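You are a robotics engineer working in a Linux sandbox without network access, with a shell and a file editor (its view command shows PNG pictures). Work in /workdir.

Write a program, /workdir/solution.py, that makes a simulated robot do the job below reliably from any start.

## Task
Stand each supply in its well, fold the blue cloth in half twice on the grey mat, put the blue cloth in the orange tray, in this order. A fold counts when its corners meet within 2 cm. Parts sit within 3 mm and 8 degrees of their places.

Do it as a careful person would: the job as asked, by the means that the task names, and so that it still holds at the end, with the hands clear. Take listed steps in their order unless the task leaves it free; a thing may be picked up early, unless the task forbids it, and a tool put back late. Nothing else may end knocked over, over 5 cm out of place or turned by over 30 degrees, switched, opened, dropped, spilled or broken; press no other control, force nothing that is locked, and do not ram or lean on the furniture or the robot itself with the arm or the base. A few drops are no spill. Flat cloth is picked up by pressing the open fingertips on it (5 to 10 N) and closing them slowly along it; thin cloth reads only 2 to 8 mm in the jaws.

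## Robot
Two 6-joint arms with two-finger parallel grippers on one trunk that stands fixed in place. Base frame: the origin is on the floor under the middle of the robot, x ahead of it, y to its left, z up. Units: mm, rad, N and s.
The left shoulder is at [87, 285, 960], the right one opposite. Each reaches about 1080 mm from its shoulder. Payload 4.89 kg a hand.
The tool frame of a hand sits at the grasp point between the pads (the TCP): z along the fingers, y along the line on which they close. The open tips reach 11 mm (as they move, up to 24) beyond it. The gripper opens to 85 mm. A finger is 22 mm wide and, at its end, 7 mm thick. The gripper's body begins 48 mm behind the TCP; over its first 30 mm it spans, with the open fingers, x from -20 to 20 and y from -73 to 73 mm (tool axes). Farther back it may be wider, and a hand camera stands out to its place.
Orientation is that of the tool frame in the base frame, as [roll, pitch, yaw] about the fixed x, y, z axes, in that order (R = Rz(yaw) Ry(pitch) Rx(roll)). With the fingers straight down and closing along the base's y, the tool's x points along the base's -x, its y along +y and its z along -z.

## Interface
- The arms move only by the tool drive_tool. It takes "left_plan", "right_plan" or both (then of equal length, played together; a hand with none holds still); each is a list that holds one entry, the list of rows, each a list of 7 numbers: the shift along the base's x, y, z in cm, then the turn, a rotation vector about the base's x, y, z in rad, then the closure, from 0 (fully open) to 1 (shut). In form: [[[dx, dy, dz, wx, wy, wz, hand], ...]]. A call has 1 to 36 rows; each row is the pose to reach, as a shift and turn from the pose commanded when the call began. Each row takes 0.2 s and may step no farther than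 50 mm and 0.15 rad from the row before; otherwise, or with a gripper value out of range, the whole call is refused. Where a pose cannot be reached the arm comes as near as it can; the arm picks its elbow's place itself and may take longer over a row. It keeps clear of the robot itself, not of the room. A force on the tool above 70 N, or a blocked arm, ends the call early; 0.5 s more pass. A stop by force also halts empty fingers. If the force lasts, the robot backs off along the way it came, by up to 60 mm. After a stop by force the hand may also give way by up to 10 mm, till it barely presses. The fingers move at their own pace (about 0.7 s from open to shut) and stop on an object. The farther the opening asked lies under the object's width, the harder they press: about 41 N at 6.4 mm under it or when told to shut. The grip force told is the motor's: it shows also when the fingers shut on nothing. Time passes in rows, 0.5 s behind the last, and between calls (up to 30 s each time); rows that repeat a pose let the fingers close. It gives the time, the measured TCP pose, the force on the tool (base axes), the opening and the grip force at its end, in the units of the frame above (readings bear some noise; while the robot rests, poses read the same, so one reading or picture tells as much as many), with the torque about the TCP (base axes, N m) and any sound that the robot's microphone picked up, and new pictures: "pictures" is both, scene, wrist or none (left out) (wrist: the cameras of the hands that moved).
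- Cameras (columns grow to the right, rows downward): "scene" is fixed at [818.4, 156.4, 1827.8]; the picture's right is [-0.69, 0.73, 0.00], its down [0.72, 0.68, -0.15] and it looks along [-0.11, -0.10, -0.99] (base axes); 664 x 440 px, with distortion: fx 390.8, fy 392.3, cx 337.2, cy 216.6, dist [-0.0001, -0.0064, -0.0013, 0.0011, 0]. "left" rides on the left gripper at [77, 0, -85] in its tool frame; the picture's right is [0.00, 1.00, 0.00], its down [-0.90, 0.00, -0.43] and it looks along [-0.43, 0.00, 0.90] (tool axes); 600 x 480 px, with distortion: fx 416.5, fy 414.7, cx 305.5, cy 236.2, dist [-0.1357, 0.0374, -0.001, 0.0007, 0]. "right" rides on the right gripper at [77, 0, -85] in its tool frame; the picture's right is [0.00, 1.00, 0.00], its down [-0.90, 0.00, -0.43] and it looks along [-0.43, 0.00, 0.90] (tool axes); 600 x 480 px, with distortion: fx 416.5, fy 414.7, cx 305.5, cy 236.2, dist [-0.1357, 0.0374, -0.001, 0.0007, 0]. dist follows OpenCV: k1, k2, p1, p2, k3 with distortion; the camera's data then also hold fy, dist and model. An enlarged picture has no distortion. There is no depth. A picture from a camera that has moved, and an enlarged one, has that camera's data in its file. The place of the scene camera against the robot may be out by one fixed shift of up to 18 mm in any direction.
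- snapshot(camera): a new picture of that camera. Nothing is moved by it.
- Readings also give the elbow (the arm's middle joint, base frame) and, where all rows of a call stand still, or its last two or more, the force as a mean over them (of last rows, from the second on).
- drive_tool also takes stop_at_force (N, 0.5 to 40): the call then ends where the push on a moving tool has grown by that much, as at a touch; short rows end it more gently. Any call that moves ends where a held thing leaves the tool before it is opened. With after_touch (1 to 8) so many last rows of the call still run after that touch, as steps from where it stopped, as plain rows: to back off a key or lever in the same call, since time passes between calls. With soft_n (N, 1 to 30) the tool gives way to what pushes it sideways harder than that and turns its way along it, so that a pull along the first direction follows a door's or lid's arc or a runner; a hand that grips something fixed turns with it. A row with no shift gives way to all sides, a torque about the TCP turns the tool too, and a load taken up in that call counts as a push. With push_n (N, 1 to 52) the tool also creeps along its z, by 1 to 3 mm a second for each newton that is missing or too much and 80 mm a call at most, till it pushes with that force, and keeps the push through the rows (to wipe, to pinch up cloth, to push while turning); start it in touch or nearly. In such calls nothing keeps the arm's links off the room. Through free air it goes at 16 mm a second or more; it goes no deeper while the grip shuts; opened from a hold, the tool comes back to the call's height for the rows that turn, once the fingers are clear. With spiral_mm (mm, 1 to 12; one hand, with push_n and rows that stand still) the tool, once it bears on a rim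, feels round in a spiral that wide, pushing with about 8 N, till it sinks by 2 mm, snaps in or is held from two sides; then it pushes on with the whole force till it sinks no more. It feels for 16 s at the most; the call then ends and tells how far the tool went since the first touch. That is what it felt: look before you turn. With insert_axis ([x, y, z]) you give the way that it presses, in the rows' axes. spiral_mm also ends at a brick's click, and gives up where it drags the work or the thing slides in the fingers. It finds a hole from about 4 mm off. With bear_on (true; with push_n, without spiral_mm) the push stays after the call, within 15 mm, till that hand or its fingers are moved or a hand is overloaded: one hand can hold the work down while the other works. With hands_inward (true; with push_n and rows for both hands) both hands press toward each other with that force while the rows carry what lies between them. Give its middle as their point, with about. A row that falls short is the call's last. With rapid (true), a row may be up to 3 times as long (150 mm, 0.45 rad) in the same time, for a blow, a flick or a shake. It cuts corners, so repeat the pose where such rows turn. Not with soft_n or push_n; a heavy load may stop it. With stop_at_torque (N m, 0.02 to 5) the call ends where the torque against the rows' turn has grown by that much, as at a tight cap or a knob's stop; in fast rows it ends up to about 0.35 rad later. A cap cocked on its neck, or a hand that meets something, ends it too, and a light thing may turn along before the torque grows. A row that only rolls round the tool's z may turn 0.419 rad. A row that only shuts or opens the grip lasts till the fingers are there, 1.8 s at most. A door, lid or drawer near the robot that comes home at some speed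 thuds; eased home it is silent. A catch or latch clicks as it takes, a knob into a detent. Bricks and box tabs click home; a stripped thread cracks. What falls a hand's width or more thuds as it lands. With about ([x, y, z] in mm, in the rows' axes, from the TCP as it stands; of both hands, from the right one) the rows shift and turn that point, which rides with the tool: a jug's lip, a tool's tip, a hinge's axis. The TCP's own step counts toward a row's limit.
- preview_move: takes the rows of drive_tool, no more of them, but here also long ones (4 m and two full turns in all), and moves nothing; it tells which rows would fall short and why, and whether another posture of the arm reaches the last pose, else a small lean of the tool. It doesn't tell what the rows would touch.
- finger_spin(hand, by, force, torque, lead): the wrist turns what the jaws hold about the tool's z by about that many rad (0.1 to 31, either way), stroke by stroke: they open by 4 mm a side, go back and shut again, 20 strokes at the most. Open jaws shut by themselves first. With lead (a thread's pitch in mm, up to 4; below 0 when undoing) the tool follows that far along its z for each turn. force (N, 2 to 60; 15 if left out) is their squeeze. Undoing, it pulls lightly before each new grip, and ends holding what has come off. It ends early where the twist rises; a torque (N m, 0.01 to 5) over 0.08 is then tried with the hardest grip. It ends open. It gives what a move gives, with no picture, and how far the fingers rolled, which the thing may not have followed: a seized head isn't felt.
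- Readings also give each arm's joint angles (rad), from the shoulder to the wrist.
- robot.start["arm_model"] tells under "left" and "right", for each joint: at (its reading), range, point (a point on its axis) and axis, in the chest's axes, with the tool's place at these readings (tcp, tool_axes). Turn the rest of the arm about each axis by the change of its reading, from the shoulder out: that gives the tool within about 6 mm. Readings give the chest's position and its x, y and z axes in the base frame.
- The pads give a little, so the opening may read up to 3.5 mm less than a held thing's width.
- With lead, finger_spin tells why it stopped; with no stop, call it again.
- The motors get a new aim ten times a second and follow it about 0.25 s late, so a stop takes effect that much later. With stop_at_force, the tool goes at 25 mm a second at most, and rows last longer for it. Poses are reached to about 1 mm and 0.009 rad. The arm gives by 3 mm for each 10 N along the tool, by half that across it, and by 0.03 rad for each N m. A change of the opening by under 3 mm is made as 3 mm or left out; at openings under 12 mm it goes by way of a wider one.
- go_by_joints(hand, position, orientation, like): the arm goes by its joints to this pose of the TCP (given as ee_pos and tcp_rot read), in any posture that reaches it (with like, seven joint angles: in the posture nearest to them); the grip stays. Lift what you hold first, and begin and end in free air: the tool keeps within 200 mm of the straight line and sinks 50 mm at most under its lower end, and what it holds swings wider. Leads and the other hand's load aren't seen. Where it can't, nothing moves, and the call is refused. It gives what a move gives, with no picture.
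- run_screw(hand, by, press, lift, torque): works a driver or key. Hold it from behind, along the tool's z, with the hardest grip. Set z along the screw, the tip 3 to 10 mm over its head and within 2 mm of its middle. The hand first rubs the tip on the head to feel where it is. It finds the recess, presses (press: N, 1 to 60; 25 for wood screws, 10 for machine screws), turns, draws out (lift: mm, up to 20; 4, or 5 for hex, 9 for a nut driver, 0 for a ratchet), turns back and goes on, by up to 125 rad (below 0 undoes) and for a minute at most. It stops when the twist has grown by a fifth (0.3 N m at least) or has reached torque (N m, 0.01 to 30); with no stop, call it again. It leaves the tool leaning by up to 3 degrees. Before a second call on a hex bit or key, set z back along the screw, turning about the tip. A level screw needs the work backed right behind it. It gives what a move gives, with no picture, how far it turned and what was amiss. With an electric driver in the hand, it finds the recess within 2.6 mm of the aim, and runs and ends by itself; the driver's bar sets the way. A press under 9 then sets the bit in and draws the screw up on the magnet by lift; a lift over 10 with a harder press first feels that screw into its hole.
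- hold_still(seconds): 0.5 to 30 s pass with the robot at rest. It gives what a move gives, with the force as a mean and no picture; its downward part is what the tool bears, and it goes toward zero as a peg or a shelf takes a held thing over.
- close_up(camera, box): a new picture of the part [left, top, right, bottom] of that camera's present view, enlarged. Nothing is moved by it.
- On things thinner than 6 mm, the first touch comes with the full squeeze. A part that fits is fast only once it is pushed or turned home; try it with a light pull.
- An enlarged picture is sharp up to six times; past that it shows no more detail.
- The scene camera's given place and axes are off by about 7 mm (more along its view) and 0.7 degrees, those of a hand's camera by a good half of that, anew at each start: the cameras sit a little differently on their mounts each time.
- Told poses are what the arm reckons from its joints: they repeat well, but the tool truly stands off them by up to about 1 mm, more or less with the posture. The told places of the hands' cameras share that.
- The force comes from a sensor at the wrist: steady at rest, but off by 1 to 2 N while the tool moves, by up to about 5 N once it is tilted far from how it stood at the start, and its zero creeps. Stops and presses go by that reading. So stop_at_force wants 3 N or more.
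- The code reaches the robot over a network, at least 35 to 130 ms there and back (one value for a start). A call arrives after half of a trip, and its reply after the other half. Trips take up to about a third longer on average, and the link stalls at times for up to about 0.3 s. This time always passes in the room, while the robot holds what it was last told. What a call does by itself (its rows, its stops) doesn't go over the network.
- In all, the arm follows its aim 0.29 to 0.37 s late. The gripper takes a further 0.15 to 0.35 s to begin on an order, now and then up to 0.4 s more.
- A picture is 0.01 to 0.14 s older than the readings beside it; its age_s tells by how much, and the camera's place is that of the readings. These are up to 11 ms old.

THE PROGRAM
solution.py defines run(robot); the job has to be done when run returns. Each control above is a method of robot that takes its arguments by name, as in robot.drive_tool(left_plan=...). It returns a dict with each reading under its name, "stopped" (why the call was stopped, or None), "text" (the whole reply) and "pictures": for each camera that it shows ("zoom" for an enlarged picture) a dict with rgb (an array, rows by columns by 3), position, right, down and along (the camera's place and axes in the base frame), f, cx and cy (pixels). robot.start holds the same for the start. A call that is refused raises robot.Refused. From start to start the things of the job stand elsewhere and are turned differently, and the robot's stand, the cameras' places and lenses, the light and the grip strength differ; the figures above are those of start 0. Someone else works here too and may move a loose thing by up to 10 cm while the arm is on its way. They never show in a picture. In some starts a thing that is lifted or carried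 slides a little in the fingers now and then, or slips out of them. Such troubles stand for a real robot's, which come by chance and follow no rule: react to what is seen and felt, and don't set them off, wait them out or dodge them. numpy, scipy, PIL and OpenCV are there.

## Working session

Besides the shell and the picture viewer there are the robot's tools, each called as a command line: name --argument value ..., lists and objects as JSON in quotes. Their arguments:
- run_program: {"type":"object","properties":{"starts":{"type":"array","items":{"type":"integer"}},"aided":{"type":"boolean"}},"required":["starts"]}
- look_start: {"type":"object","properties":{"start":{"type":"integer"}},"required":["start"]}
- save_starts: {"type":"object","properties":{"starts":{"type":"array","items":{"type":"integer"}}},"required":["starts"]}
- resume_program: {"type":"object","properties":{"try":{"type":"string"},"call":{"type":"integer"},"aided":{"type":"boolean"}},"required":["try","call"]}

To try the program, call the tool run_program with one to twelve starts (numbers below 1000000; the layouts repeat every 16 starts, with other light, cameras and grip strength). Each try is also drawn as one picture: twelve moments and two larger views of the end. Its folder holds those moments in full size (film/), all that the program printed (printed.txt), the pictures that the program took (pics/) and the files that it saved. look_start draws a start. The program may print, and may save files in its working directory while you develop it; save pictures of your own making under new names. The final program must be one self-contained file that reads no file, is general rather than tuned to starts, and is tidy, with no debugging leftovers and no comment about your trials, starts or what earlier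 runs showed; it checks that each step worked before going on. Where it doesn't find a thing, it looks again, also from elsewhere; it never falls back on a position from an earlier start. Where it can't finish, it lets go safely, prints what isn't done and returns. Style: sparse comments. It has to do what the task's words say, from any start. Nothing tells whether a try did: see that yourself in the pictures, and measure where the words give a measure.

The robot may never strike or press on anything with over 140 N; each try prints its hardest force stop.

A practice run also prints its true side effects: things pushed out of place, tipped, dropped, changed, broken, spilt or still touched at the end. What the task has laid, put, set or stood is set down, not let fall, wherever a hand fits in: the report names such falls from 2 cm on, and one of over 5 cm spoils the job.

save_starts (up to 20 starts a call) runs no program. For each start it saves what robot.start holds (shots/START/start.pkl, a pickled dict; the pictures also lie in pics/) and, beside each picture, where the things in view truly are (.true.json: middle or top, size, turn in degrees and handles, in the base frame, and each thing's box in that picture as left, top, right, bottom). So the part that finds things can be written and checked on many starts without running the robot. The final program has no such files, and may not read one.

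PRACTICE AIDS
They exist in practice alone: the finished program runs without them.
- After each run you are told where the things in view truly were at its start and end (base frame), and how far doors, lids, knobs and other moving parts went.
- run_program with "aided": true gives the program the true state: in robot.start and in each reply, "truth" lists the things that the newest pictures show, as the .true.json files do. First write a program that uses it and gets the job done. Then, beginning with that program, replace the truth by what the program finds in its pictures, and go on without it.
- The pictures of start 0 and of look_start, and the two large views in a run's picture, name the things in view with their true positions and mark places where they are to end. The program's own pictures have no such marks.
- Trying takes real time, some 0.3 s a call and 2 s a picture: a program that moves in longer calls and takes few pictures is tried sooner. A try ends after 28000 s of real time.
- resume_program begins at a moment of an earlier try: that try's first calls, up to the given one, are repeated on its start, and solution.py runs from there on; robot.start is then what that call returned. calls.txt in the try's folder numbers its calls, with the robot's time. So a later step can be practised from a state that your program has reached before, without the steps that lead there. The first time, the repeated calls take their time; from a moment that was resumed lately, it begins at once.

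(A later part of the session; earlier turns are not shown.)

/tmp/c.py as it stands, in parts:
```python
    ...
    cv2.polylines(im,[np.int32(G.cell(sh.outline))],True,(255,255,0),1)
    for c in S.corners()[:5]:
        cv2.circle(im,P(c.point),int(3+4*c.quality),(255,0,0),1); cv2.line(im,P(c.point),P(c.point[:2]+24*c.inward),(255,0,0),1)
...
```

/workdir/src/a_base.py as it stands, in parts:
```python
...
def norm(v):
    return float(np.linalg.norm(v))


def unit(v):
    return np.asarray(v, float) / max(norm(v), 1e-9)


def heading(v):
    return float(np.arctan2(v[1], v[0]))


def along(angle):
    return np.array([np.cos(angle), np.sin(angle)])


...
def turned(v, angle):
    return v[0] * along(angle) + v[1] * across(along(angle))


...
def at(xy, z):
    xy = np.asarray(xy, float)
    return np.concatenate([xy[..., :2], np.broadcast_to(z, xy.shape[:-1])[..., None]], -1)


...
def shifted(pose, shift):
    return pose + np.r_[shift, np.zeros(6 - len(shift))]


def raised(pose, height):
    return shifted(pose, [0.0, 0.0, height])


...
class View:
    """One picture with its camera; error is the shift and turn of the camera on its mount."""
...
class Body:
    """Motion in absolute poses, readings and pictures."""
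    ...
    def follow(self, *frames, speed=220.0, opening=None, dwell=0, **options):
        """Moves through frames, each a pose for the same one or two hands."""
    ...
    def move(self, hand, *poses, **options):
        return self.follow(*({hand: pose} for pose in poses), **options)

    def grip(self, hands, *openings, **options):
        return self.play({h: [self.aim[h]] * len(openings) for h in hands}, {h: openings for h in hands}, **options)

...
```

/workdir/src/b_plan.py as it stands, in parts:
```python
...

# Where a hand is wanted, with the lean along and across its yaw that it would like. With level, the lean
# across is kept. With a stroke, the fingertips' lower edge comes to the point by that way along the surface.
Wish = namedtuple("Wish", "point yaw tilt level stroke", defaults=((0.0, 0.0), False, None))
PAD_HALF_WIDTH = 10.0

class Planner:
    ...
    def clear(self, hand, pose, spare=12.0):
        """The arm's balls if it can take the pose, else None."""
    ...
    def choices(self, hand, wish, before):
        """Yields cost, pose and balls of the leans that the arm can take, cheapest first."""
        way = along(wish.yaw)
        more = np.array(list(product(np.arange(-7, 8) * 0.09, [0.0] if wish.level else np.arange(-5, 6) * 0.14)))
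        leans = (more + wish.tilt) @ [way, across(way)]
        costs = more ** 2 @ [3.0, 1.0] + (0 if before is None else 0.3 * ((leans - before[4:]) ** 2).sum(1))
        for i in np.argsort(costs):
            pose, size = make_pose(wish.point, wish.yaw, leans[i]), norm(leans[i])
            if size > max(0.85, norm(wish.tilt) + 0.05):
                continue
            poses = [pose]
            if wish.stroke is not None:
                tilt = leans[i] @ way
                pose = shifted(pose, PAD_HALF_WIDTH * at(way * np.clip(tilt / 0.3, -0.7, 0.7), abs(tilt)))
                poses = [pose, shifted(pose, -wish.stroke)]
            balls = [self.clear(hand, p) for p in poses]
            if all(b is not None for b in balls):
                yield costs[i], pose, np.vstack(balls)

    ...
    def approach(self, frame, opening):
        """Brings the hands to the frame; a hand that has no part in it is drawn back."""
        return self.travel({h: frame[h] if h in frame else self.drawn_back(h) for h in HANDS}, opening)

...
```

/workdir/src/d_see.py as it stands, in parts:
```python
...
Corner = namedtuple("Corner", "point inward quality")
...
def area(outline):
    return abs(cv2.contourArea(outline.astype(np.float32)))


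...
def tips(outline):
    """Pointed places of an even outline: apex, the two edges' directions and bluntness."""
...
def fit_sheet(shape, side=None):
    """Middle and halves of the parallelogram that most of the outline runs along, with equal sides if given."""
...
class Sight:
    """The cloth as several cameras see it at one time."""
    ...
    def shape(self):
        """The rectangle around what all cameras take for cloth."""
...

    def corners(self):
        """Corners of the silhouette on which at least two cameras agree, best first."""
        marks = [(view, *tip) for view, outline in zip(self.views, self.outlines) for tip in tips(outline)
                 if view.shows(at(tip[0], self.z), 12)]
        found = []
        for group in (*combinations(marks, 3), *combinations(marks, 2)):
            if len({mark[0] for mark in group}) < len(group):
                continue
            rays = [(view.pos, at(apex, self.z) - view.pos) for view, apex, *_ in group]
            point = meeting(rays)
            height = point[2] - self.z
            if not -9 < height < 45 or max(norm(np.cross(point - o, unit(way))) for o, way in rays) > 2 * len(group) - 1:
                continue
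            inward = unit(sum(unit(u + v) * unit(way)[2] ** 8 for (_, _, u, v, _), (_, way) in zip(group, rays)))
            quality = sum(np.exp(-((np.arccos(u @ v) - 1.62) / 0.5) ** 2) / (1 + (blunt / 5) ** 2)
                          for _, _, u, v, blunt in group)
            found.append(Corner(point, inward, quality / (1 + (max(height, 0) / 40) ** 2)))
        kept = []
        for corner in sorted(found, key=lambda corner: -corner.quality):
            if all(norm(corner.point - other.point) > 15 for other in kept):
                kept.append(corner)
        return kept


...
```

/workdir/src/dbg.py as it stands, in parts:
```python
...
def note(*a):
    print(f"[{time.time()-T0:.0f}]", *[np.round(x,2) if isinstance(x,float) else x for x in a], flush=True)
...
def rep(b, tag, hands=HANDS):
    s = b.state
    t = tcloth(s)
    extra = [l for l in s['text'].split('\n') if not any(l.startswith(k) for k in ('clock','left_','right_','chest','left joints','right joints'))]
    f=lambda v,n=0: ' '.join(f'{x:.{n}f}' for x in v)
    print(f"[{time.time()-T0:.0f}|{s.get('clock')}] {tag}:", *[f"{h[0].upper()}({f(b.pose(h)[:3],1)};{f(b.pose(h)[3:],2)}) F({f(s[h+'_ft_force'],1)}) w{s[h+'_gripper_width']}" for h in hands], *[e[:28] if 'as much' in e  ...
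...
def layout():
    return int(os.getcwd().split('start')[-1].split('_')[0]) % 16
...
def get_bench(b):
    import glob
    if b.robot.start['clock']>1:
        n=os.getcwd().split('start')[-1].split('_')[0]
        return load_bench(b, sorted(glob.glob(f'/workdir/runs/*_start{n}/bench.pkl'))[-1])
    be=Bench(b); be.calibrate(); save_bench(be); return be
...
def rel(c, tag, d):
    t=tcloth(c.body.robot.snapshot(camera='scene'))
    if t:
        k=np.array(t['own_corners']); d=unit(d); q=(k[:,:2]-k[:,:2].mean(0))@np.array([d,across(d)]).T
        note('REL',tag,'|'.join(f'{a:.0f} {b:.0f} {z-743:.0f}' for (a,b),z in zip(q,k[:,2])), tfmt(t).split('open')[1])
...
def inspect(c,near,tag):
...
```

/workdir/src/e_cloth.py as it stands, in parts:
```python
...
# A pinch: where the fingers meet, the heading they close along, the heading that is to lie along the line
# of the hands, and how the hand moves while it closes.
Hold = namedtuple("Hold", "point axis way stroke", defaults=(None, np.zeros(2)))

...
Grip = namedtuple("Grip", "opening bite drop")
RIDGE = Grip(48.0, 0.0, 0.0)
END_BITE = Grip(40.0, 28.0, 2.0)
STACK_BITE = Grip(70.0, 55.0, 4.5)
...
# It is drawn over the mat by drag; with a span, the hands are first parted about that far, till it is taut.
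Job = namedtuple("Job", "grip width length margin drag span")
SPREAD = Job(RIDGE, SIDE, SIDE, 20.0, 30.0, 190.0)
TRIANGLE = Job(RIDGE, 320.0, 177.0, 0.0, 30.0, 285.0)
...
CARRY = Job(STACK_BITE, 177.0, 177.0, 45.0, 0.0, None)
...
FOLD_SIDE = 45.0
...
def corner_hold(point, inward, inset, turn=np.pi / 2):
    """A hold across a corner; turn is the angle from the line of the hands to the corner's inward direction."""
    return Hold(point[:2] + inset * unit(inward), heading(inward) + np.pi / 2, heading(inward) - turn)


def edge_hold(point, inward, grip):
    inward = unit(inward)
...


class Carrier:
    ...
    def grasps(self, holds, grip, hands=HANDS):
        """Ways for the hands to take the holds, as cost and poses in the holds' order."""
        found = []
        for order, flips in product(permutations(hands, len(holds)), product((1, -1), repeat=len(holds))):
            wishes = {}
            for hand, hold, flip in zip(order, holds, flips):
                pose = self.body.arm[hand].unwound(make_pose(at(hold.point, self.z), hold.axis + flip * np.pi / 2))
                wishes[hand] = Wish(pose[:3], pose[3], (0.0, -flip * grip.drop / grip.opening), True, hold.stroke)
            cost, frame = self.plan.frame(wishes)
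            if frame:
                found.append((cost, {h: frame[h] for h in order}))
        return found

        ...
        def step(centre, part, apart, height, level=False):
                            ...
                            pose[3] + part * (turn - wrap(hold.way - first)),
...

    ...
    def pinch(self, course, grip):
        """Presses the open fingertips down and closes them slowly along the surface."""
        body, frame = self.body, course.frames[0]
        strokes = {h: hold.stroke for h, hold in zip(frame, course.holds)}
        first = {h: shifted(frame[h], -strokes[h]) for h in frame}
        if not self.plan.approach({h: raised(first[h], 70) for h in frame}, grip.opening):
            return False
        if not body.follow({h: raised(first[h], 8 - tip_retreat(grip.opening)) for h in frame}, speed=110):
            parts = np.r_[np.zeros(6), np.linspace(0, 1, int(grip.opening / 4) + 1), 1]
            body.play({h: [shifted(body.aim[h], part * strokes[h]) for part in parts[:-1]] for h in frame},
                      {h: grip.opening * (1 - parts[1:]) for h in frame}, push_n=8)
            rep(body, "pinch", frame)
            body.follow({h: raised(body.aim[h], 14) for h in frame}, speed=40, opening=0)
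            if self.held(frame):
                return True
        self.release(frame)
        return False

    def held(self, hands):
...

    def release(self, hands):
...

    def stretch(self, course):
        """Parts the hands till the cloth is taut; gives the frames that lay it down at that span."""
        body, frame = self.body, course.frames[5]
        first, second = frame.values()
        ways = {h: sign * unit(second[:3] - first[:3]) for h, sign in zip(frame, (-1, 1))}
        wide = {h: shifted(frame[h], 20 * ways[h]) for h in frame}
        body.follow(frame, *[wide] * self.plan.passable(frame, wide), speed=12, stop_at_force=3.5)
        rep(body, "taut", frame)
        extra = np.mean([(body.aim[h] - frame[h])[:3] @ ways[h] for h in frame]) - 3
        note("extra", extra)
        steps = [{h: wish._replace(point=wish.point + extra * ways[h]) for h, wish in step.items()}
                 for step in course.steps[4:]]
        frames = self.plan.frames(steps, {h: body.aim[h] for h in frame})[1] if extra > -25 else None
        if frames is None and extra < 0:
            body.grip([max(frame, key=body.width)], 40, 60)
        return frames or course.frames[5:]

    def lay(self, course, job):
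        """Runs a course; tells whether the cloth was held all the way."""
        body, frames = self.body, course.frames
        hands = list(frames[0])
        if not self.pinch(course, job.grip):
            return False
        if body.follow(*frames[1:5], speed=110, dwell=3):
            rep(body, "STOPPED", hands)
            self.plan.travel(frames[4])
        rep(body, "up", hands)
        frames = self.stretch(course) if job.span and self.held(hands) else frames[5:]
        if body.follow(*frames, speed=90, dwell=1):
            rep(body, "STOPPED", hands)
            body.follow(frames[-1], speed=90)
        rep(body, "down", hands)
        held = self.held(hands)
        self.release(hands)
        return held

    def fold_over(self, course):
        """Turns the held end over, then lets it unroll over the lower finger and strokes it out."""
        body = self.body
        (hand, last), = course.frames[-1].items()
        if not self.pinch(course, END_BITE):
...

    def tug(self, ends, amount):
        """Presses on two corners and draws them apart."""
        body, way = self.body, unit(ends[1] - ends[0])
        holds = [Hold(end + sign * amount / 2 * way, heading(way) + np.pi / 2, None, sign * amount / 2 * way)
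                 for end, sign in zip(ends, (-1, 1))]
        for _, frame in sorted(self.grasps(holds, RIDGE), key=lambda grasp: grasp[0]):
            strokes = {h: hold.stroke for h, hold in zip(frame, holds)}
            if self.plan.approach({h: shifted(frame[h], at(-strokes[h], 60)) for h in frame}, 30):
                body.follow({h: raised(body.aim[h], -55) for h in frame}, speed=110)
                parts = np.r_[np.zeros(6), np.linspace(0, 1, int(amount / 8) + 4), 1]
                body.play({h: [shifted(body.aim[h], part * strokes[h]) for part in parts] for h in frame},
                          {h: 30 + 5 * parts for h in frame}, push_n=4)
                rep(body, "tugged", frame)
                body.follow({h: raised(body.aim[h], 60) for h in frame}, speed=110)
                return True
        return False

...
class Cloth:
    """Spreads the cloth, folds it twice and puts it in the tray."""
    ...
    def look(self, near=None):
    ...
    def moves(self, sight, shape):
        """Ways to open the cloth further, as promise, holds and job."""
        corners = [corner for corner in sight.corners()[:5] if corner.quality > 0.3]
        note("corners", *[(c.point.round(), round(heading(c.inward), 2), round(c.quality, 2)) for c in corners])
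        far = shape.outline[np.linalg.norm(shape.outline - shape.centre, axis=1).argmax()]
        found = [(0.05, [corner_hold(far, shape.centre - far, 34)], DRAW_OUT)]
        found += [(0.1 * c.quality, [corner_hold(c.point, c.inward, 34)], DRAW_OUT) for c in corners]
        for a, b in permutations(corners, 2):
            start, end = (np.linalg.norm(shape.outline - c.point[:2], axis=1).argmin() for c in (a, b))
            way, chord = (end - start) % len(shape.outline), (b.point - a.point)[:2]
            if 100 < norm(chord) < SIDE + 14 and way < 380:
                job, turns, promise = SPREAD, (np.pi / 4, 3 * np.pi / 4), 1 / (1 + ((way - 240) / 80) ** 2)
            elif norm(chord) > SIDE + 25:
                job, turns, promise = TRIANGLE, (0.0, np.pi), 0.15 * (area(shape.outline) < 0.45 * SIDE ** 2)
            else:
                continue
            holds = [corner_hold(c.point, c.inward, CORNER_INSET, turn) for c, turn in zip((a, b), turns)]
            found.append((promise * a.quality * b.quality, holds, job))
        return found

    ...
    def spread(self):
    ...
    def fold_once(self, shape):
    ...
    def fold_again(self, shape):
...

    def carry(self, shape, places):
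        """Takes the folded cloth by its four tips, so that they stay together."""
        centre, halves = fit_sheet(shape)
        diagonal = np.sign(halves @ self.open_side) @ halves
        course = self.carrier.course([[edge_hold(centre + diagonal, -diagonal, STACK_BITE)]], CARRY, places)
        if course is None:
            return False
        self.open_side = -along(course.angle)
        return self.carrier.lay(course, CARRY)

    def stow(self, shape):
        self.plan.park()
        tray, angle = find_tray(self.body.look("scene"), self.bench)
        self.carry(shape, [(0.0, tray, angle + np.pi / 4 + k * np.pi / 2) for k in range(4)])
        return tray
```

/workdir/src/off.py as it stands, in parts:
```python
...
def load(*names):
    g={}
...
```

```bash
cd /workdir && ls -la /tmp/ds.pkl; cat src/off.py; python3 - <<'E'
import pickle,collections,numpy as np
r=pickle.load(open('/tmp/ds.pkl','rb'))
print(len(r),collections.Counter(x[0].split('/')[3][:3] for x in r)); print(np.histogram([x[3]['lies_open'] for x in r],10,(0,1))[0]); print(r[-1][3])
E
python3 /tmp/c.py '029_start*/k001_look.pkl' '030_start[12]?/k001_look.pkl'
```

```text
-rw-r--r-- 1 agent agent 16460752 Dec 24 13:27 /tmp/ds.pkl
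import sys, json, pickle, glob, os
sys.path.insert(0,'/workdir')
from mont import montage
import numpy as np, cv2
def load(*names):
    g={}
    for n in names: exec(compile(open('/workdir/src/'+n).read(),n,'exec'),g)
    return g
def pic(path):
    path=path.replace('.png','')
    d=json.load(open(path+'.json')); d['rgb']=cv2.imread(path+'.png')[:,:,::-1].copy(); return d
def shot(i): return pickle.load(open(f'/workdir/shots/{i}/start.pkl','rb'))
def truth(i):
    out={}
    for c in ('scene','left','right'):
        for t in json.load(open(f'/workdir/shots/{i}/pics/000_{c}.true.json'))['things']: out[t['name']]=t
    return out
def show(ims,cols,w,labels=None): cv2.imwrite('/workdir/view/m.png',montage([np.ascontiguousarray(i[:,:,::-1]) if i.ndim==3 else i for i in ims],cols,w,labels))
if os.path.exists('/workdir/view/m.png'): os.remove('/workdir/view/m.png')
419 Counter({'022': 200, '029': 85, '030': 69, '028': 65})
[ 0  1 72 67 43 56 30 20 47 83]
{'name': 'blue cloth', 'centre': [813.0, -144.0, 748.0], 'corners': [[756.0, -211.0, 746.0], [865.0, -213.0, 745.0], [868.0, -87.0, 743.0], [757.0, -82.0, 750.0]], 'top_z': 769.0, 'own_corners': [[822.0, -83.0, 763.0], [862.0, -87.0, 746.0], [868.0, -87.0, 743.0], [814.0, -90.0, 760.0]], 'lies_open': 0.24}
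```

View /workdir/view/m.png

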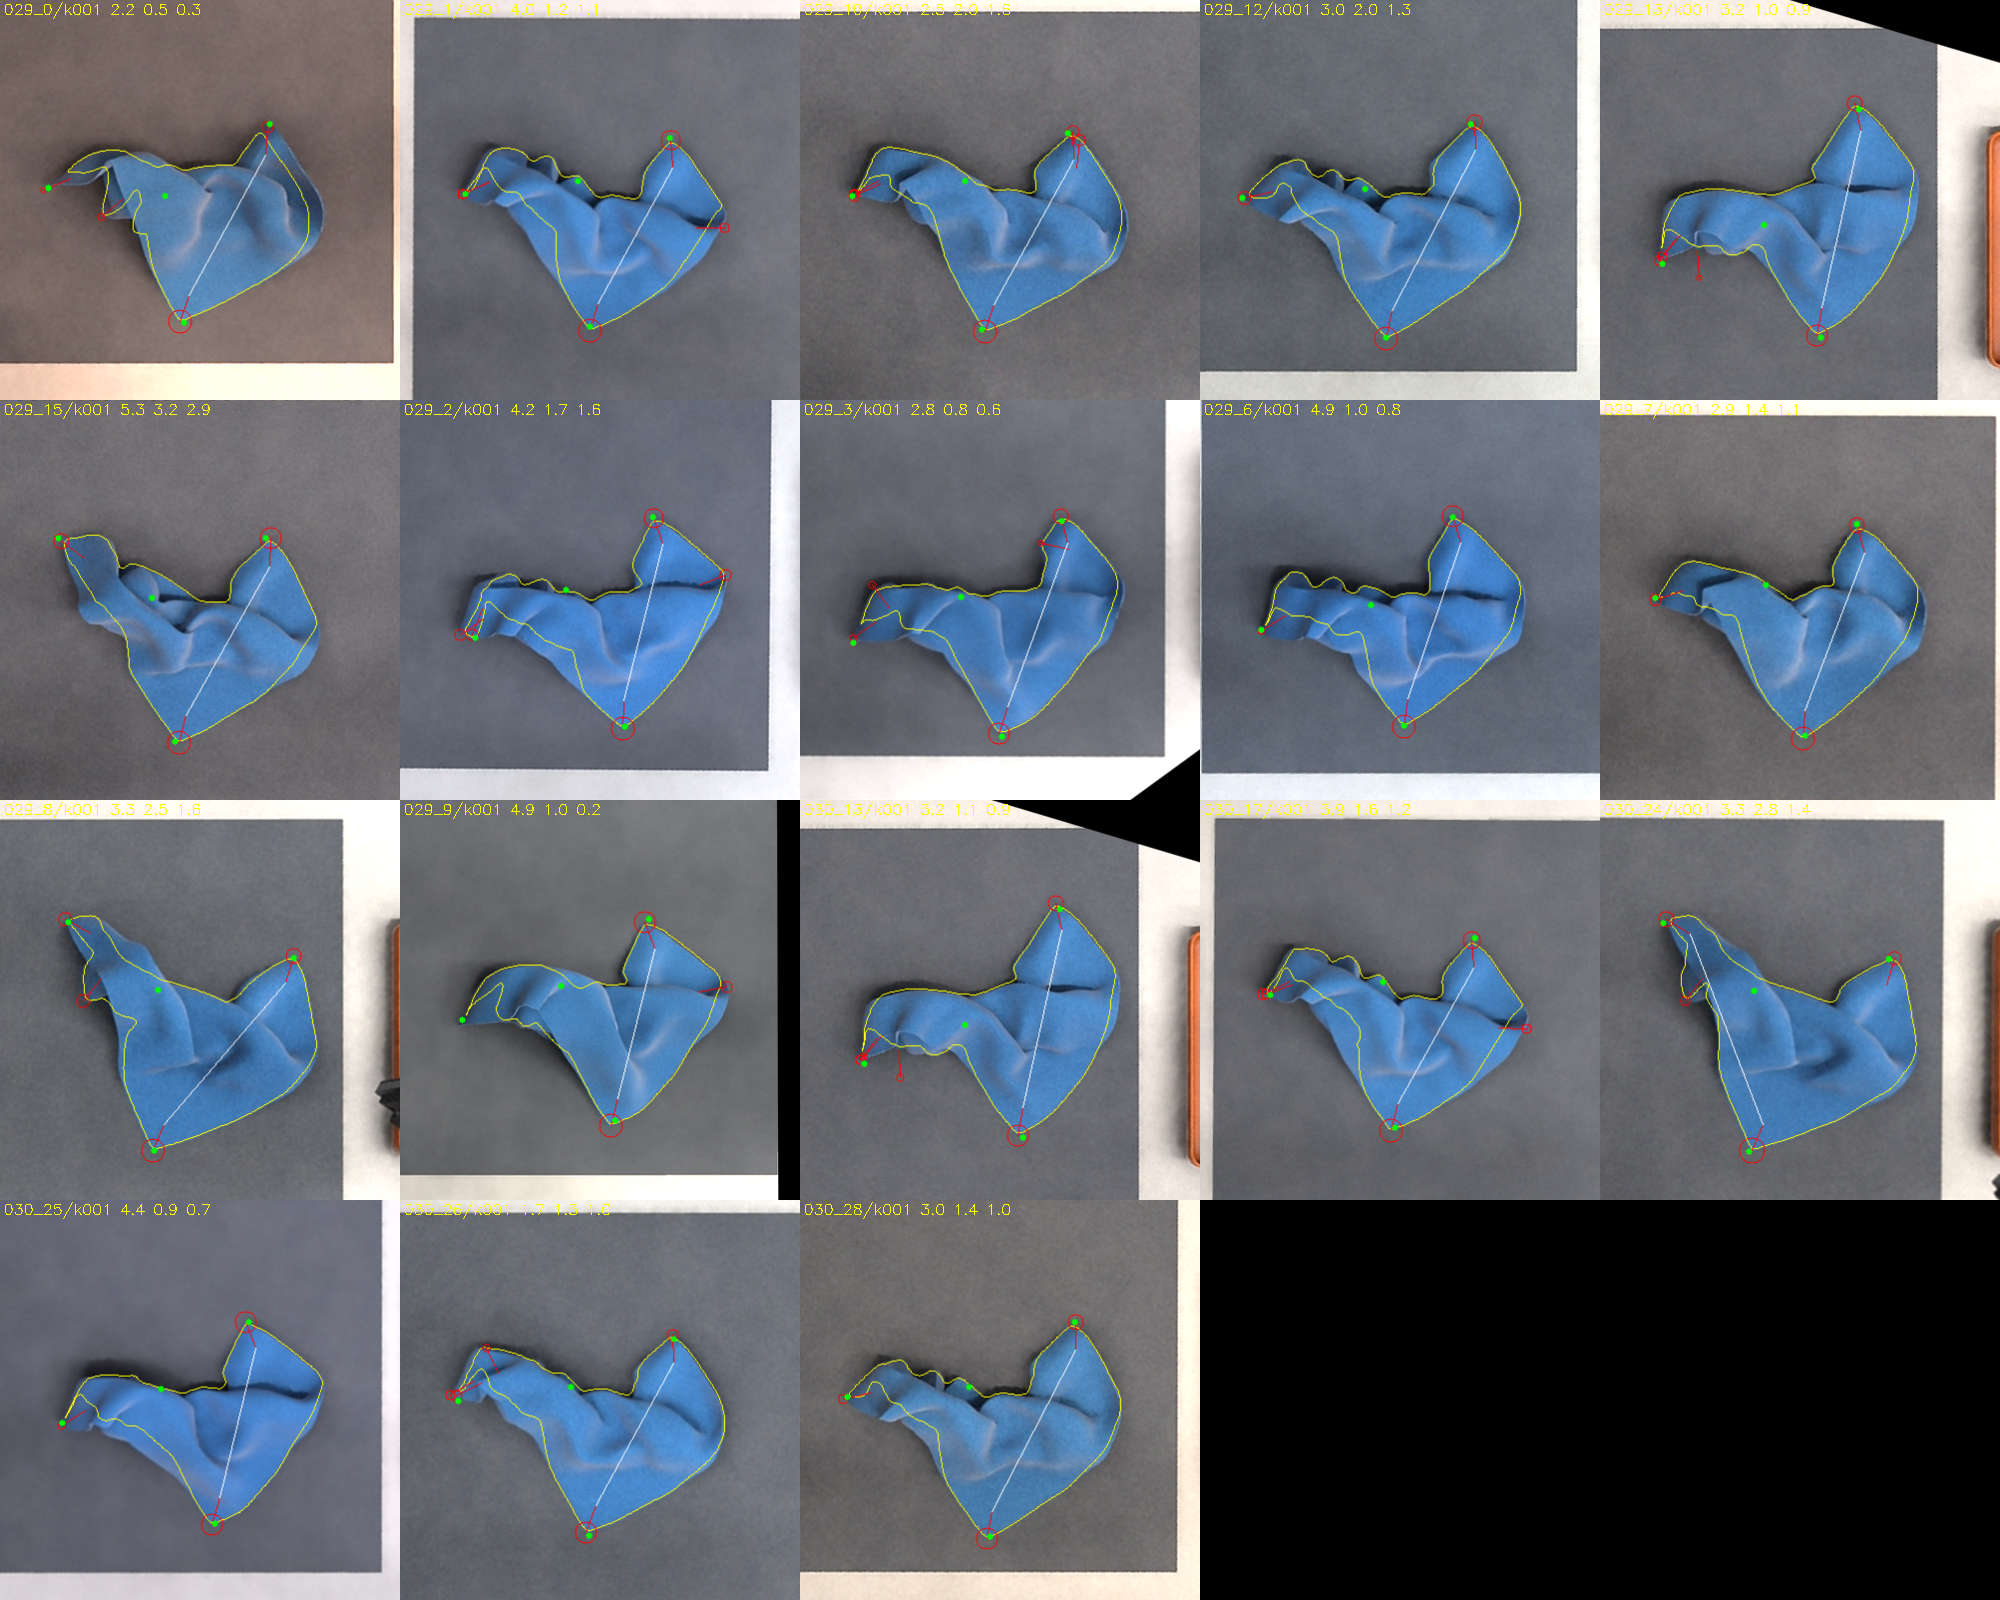

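```bash
cd /workdir && cat > /tmp/f.py <<'E'
import sys; sys.path.insert(0,'/workdir/src')
from off import *
g=load('a_base.py','b_plan.py','c_room.py','d_see.py','e_cloth.py','dbg.py'); globals().update(g)
R=pickle.load(open('/tmp/ds.pkl','rb'))
X=[];Y=[];I=[]
for n,(f,outs,cams,t,sp) in enumerate(R):
    k=np.array(t['own_corners'])
    if cams[0]!='scene' or len(outs)<3: continue
    dd=cdist(k,k)+np.eye(4)*999
    if (dd.min(1)<30).all() or t['lies_open']>.9: continue
    for apex,u,v,blunt in tips(outs[0]):
        d=np.linalg.norm(k[:,:2]-apex,axis=1); j=d.argmin()
        fe=[abs(np.arccos(u@v)-1.55),np.log(1+blunt)]
        for L in ((0,12),(12,26),(26,44)):
            pts=np.vstack([apex+np.outer(np.arange(*L,2.),w) for w in (u,v)])
            m=[np.minimum(cdist(pts,o).min(1),6).mean() for o in outs]
            fe+=[m[0],min(m[1:]),max(m[1:])]
        X.append(fe);Y.append(d[j]<9);I.append((n,k[j,2]-743))
X=np.array(X);Y=np.array(Y);print(X.shape,Y.sum())
def fit(cols,name):
    A=np.c_[cols,np.ones(len(Y))]
    w=optimize.minimize(lambda w:np.logaddexp(0,-(2*Y-1)*(A@w)).sum()+.05*w@w,np.zeros(A.shape[1])).x
    p=A@w; print(name,w.round(2),'loss',np.logaddexp(0,-(2*Y-1)*p).mean().round(3),'miss',((p<0)&Y).sum(),'false',((p>0)&~Y).sum())
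fit(X,'all');fit(X[:,:2],'ab');fit(X[:,[0,1,2,5,8]],'scene')
fit(np.c_[X[:,:2],X[:,[2,5,8]].mean(1),X[:,[3,6,9]].mean(1),X[:,[4,7,10]].mean(1)],'means')
fit(np.c_[X[:,:2],X[:,2:].mean(1)],'mean')
print(np.percentile(X[Y],(10,50,90),axis=0).round(2));print(np.percentile(X[~Y],(10,50,90),axis=0).round(2))
E
python3 /tmp/f.py
```

```text
(1494, 11) 665
all [-3.01 -2.35  1.73 -0.04 -0.4   0.35  0.07 -0.32  0.16  0.21 -0.15  4.82] loss 0.493 miss 181 false 152
ab [-2.35 -1.04  2.24] loss 0.607 miss 213 false 220
scene [-2.98 -3.1   1.59  0.45  0.01  4.09] loss 0.581 miss 233 false 205
means [-2.47 -0.85  0.88  0.21 -0.98  3.67] loss 0.517 miss 201 false 159
mean [-1.92  0.29 -0.86  2.23] loss 0.558 miss 222 false 173
[[0.02 1.09 0.38 0.51 0.72 0.26 0.44 0.69 0.78 0.8  1.19]
 [0.21 1.38 0.55 1.36 2.   0.5  1.4  2.48 2.38 2.57 3.53]
 [0.63 1.94 1.16 3.23 4.85 1.39 3.55 4.93 4.73 4.95 5.81]]
[[0.07 1.23 0.38 0.81 1.41 0.35 1.04 2.21 1.09 1.62 2.77]
 [0.49 1.54 0.6  2.35 4.45 0.71 2.88 4.05 3.19 3.47 4.69]
 [1.05 1.98 1.15 4.93 6.   1.85 4.6  6.   5.27 5.34 6.  ]]
```

```bash
cd /workdir && python3 - <<'E'
import re
def sub(f,a,b,n=1):
    s=open('src/'+f).read(); assert a in s,(f,a); open('src/'+f,'w').write(s.replace(a,b,n))
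open('ed.py','w').write('''def sub(f,a,b,n=1):
    s=open('/workdir/src/'+f).read(); assert a in s,(f,a); open('/workdir/src/'+f,'w').write(s.replace(a,b,n))
def span(f,a,b,new):
    s=open('/workdir/src/'+f).read(); i=s.index(a); j=s.index(b,i+1) if b else len(s); open('/workdir/src/'+f,'w').write(s[:i]+new+s[j:])
''')
from ed import span
span('b_plan.py','# Where a hand is wanted','PAD_HALF_WIDTH = ','''# Where a hand is wanted, with the lean along and across its yaw that it would like. With level, the lean
# across is kept. With a hold, it is the fingertips' lower edge that comes to the point.
Wish = namedtuple("Wish", "point yaw tilt level hold", defaults=((0.0, 0.0), False, None))
''')
span('b_plan.py','            if wish.stroke is not None:','            balls = [self.clear(hand, p)','''            if wish.hold:
                tilt = leans[i] @ way
                edge = np.clip(tilt / 0.2, -0.8, 0.8)
                pose = shifted(pose, PAD_HALF_WIDTH * at(edge * way + abs(edge) * wish.hold.deeper, abs(tilt)))
                poses = [pose, shifted(pose, -wish.hold.stroke)]
''')
sub('e_cloth.py','''# of the hands, and how the hand moves while it closes.
Hold = namedtuple("Hold", "point axis way stroke", defaults=(None, np.zeros(2)))''','''# of the hands, how the hand moves while it closes, and which way a leaning hand has to go in further.
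Hold = namedtuple("Hold", "point axis way stroke deeper", defaults=(None, np.zeros(2), np.zeros(2)))''')
sub('e_cloth.py','True, hold.stroke)','True, hold)')
sub('e_cloth.py','heading(inward) + np.pi / 2, heading(inward) - turn)','heading(inward) + np.pi / 2, heading(inward) - turn, deeper=unit(inward))')
span('e_cloth.py','        steps = [{h: wish._replace(point=wish.point + extra','    def lay(','''        for level in (True, False):
            steps = [{h: wish._replace(point=wish.point + extra * ways[h], level=level and wish.level)
                      for h, wish in step.items()} for step in course.steps[5:]]
            frames = self.plan.frames(steps, {h: body.aim[h] for h in frame})[1]
            if frames:
                return frames
        note("NOREPLAN")
        return [{h: shifted(pose, max(extra, -4) * ways[h]) for h, pose in f.items()} for f in course.frames[6:]]

''')
sub('e_cloth.py','''        held = self.held(hands)
        self.release(hands)
''','''        held = self.held(hands)
        if job.smooth:
            body.grip(hands, 0, 0, 0, *np.arange(10, job.grip.opening + 8, 5.0), push_n=3)
            rep(body, "smoothed", hands)
            body.follow({h: raised(body.aim[h], 70) for h in hands}, speed=120)
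        else:
            self.release(hands)
''')
sub('e_cloth.py','margin drag span")','margin drag span smooth", defaults=(False,))')
sub('e_cloth.py','30.0, 190.0)','30.0, 190.0, True)')
span('e_cloth.py','                parts = np.r_[np.zeros(6), np.linspace(0, 1, int(amount / 8)','                return True','''                body.grip(frame, *[30] * 5, push_n=4)
                body.follow({h: shifted(body.aim[h], strokes[h]) for h in frame}, speed=10, push_n=4, stop_at_force=6)
                rep(body, "tugged", frame)
                back = {h: shifted(body.aim[h], at(-unit(strokes[h]), 2)) for h in frame}
                body.follow(back, {h: raised(back[h], 60) for h in frame}, speed=110)
''')
sub('e_cloth.py','''            if self.held(frame):
                return True
''','''            rep(body, "lifted", frame)
            if self.held(frame):
                return True
''')
sub('e_cloth.py','''        corners = [corner for corner in sight.corners()[:5] if corner.quality > 0.3]''','''        corners = [corner for corner in sight.corners(shape)[:5] if corner.quality > 0.12]''')
sub('d_see.py','def corners(self):','def corners(self, shape):')
sub('d_see.py','''            found.append(Corner(point, inward, quality / (1 + (max(height, 0) / 40) ** 2)))''','''            fan = [point[:2] + r * turned(inward, a) for r, a in product((12, 22, 32), np.linspace(-0.5, 0.5, 5))]
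            flat = np.mean([cv2.pointPolygonTest(shape.outline.astype(np.float32), p, False) > 0 for p in fan])
            found.append(Corner(point, inward, quality * (0.3 + 0.7 * flat ** 2) / (1 + (max(height, 0) / 40) ** 2)))''')
sub('d_see.py','> 2 * len(group) - 1:','> 2 * len(group):')
sub('e_cloth.py','''    def tug(self''','''    def pat(self, point, inward, z):
        """Presses down the tips at a corner, coming over them from the inside."""
        body = self.body
        hold = Hold(point + 8 * inward, heading(inward) + np.pi / 2, None, -25 * inward)
        for _, frame in sorted(self.grasps([hold], RIDGE), key=lambda grasp: grasp[0]):
            (hand, pose), = frame.items()
            pose = raised(pose, z - self.z)
            if self.plan.approach({hand: shifted(pose, at(25 * inward, 70))}, 12):
                body.move(hand, shifted(pose, at(25 * inward, 28)), raised(pose, 9), speed=70)
                body.grip([hand], *[12] * 8, push_n=8)
                rep(body, "pat", [hand])
                body.move(hand, raised(body.aim[hand], 70), speed=100)
                return

    def tug(self''')
span('e_cloth.py','    def carry(self','    def stow','''    def tips(self, shape):
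        centre, halves = fit_sheet(shape)
        diagonal = np.sign(halves @ self.open_side) @ halves
        return centre + diagonal, -unit(diagonal)

    def carry(self, shape, places, kind="A"):
        """Takes the folded cloth by its four tips, so that they stay together."""
        point, inward = self.tips(shape)
        if kind == "A":
            hold, job, lead = edge_hold(point, inward, STACK_BITE), CARRY, 45
        elif kind == "B":
            hold, job, lead = corner_hold(point, inward, 30), CARRY._replace(grip=Grip(80., 0, 0), margin=30., smooth=True), 30
        elif kind == "D":
            hold, job, lead = corner_hold(point, inward, 40), CARRY._replace(grip=Grip(60., 0, 0), margin=40., smooth=True), 40
        else:
            hold, job, lead = Hold(point + 44 * inward, heading(inward), heading(inward) - np.pi / 2), CARRY._replace(grip=Grip(56., 0, 0), smooth=True), 44
        course = self.carrier.course([[hold]], job, places)
        if course is None:
            return False
        self.open_side = -along(course.angle)
        self.lead = list(course.frames[-1].values())[0][:2] + lead * self.open_side
        return self.carrier.lay(course, job)

''')
sub('e_cloth.py','def stow(self, shape):','def stow(self, shape, kind):')
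sub('e_cloth.py','for k in range(4)])\n        return tray','for k in range(4)], kind)\n        return tray')
E
sed -i 's/S.corners()/S.corners(sh)/' /tmp/c.py
cat > src/exp.py <<'E'

QUICK=True
MAXT=7
OVER=3
def run(robot):
    global FOLD_SIDE, END_BITE, FOLD_OVER, SPREAD
    b = Body(robot)
    be = get_bench(b); be.tray_hand='right'
    be.plan.things=np.array([[*be.middle+turned([30,y],be.angle),790,45] for y in (230,280,330,380,430)])
    c = Cloth(be); k=layout()
    FOLD_OVER=-3; FOLD_SIDE=(32,48)[k//4%2]; END_BITE=Grip(50.,36.,3.); note('VAR',FOLD_SIDE)
    sh=c.spread()
    if area(sh.outline)<.88*62500 or not c.fold_once(sh): return
    sh=c.look().shape(); rel(c,'F1',c.open_side)
    if sh.sides[1]>145 or not c.fold_again(sh): return
    sh=c.look().shape(); rel(c,'F2',c.open_side)
    c.carrier.pat(*c.tips(sh),c.z); rel(c,'pat',c.open_side)
    for i in range(3):
        kind='ABCD'[(k+i)%4]
        sh=c.look().shape()
        if sh.sides[0]>165: return
        if i<2: c.carry(sh,None,kind)
        else: tray=c.stow(sh,kind)
        rel(c,kind,c.open_side)
        c.carrier.pat(c.lead,-c.open_side,c.z); rel(c,'pat',c.open_side)
    inspect(c,tray,'tray')
E
./build.sh a_base.py b_plan.py c_room.py d_see.py e_cloth.py dbg.py exp.py logwrap.py; cat > /tmp/p.py <<'E'
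import sys; sys.path.insert(0,'/workdir/src')
from off import *
g=load('a_base.py','b_plan.py','c_room.py','d_see.py','e_cloth.py','dbg.py'); globals().update(g)
g['note']=lambda *a:None
for f in sorted(glob.glob('/workdir/runs/0[23]*/k001_look.pkl')):
    d=pickle.load(open(f,'rb'))
    if len(d)<5 or not d[4]: continue
    vs,wh,near,z,t,*_=d
    if t['lies_open']>.45: continue
    S=Sight([View(*x) for x in vs],wh,near,z); sh=S.shape(); k=np.array(t['own_corners'])[:,:2]
    mv=sorted(Cloth.moves(None,S,sh),key=lambda m:-m[0])
    print(f.split('/')[3].replace('_start',':'),*[''.join(str(cdist([h.point-24*h.deeper],k).argmin()) for h in m[1])+f'={m[0]:.1f}' for m in mv[:2]],end=' | ')
E
python3 /tmp/p.py
```

```text
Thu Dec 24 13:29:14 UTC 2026
022:0 32=1.5 03=0.3 | 022:1 32=3.9 03=0.4 | 022:14 32=2.7 20=0.8 | 022:15 32=5.1 20=3.0 | 022:2 32=4.5 32=0.9 | 022:3 32=2.7 03=0.7 | 022:5 32=3.8 03=0.7 | 022:7 32=3.1 03=0.7 | 028:0 32=1.5 03=0.4 | 028:1 32=4.0 03=0.4 | 028:10 32=2.6 32=2.2 | 028:11 32=2.1 32=0.9 | 028:2 32=4.5 32=0.9 | 028:3 32=2.6 03=0.7 | 028:4 32=2.9 32=1.7 | 028:5 32=3.8 03=0.7 | 028:6 32=4.9 20=0.3 | 028:7 32=2.9 03=0.7 | 028:8 32=3.5 03=1.8 | 028:9 32=4.6 32=0.9 | 029:0 32=1.5 03=0.3 | 029:1 32=4.0 03=0.4 | 029:10 32=2.5 32=2.0 | 029:12 32=3.0 03=1.0 | 029:13 32=3.2 03=0.4 | 029:15 32=5.3 20=2.9 | 029:2 32=4.2 03=0.9 | 029:3 32=2.8 03=0.6 | 029:6 32=4.9 20=0.3 | 029:7 32=2.9 03=0.7 | 029:8 32=3.3 03=1.7 | 029:9 32=4.9 32=1.0 | 030:1 32=4.1 03=0.4 | 030:13 32=3.2 03=0.4 | 030:17 32=3.9 03=0.5 | 030:2 32=4.7 32=0.9 | 030:24 32=2.8 03=2.2 | 030:25 32=4.4 20=0.3 | 030:26 32=3.0 03=0.9 | 030:28 32=3.0 03=0.6 | 030:30 32=2.6 20=0.8 | 030:6 32=4.9 20=0.3 | 030:8 32=3.5 03=1.8 | 030:9 32=4.8 32=0.9 | 
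```

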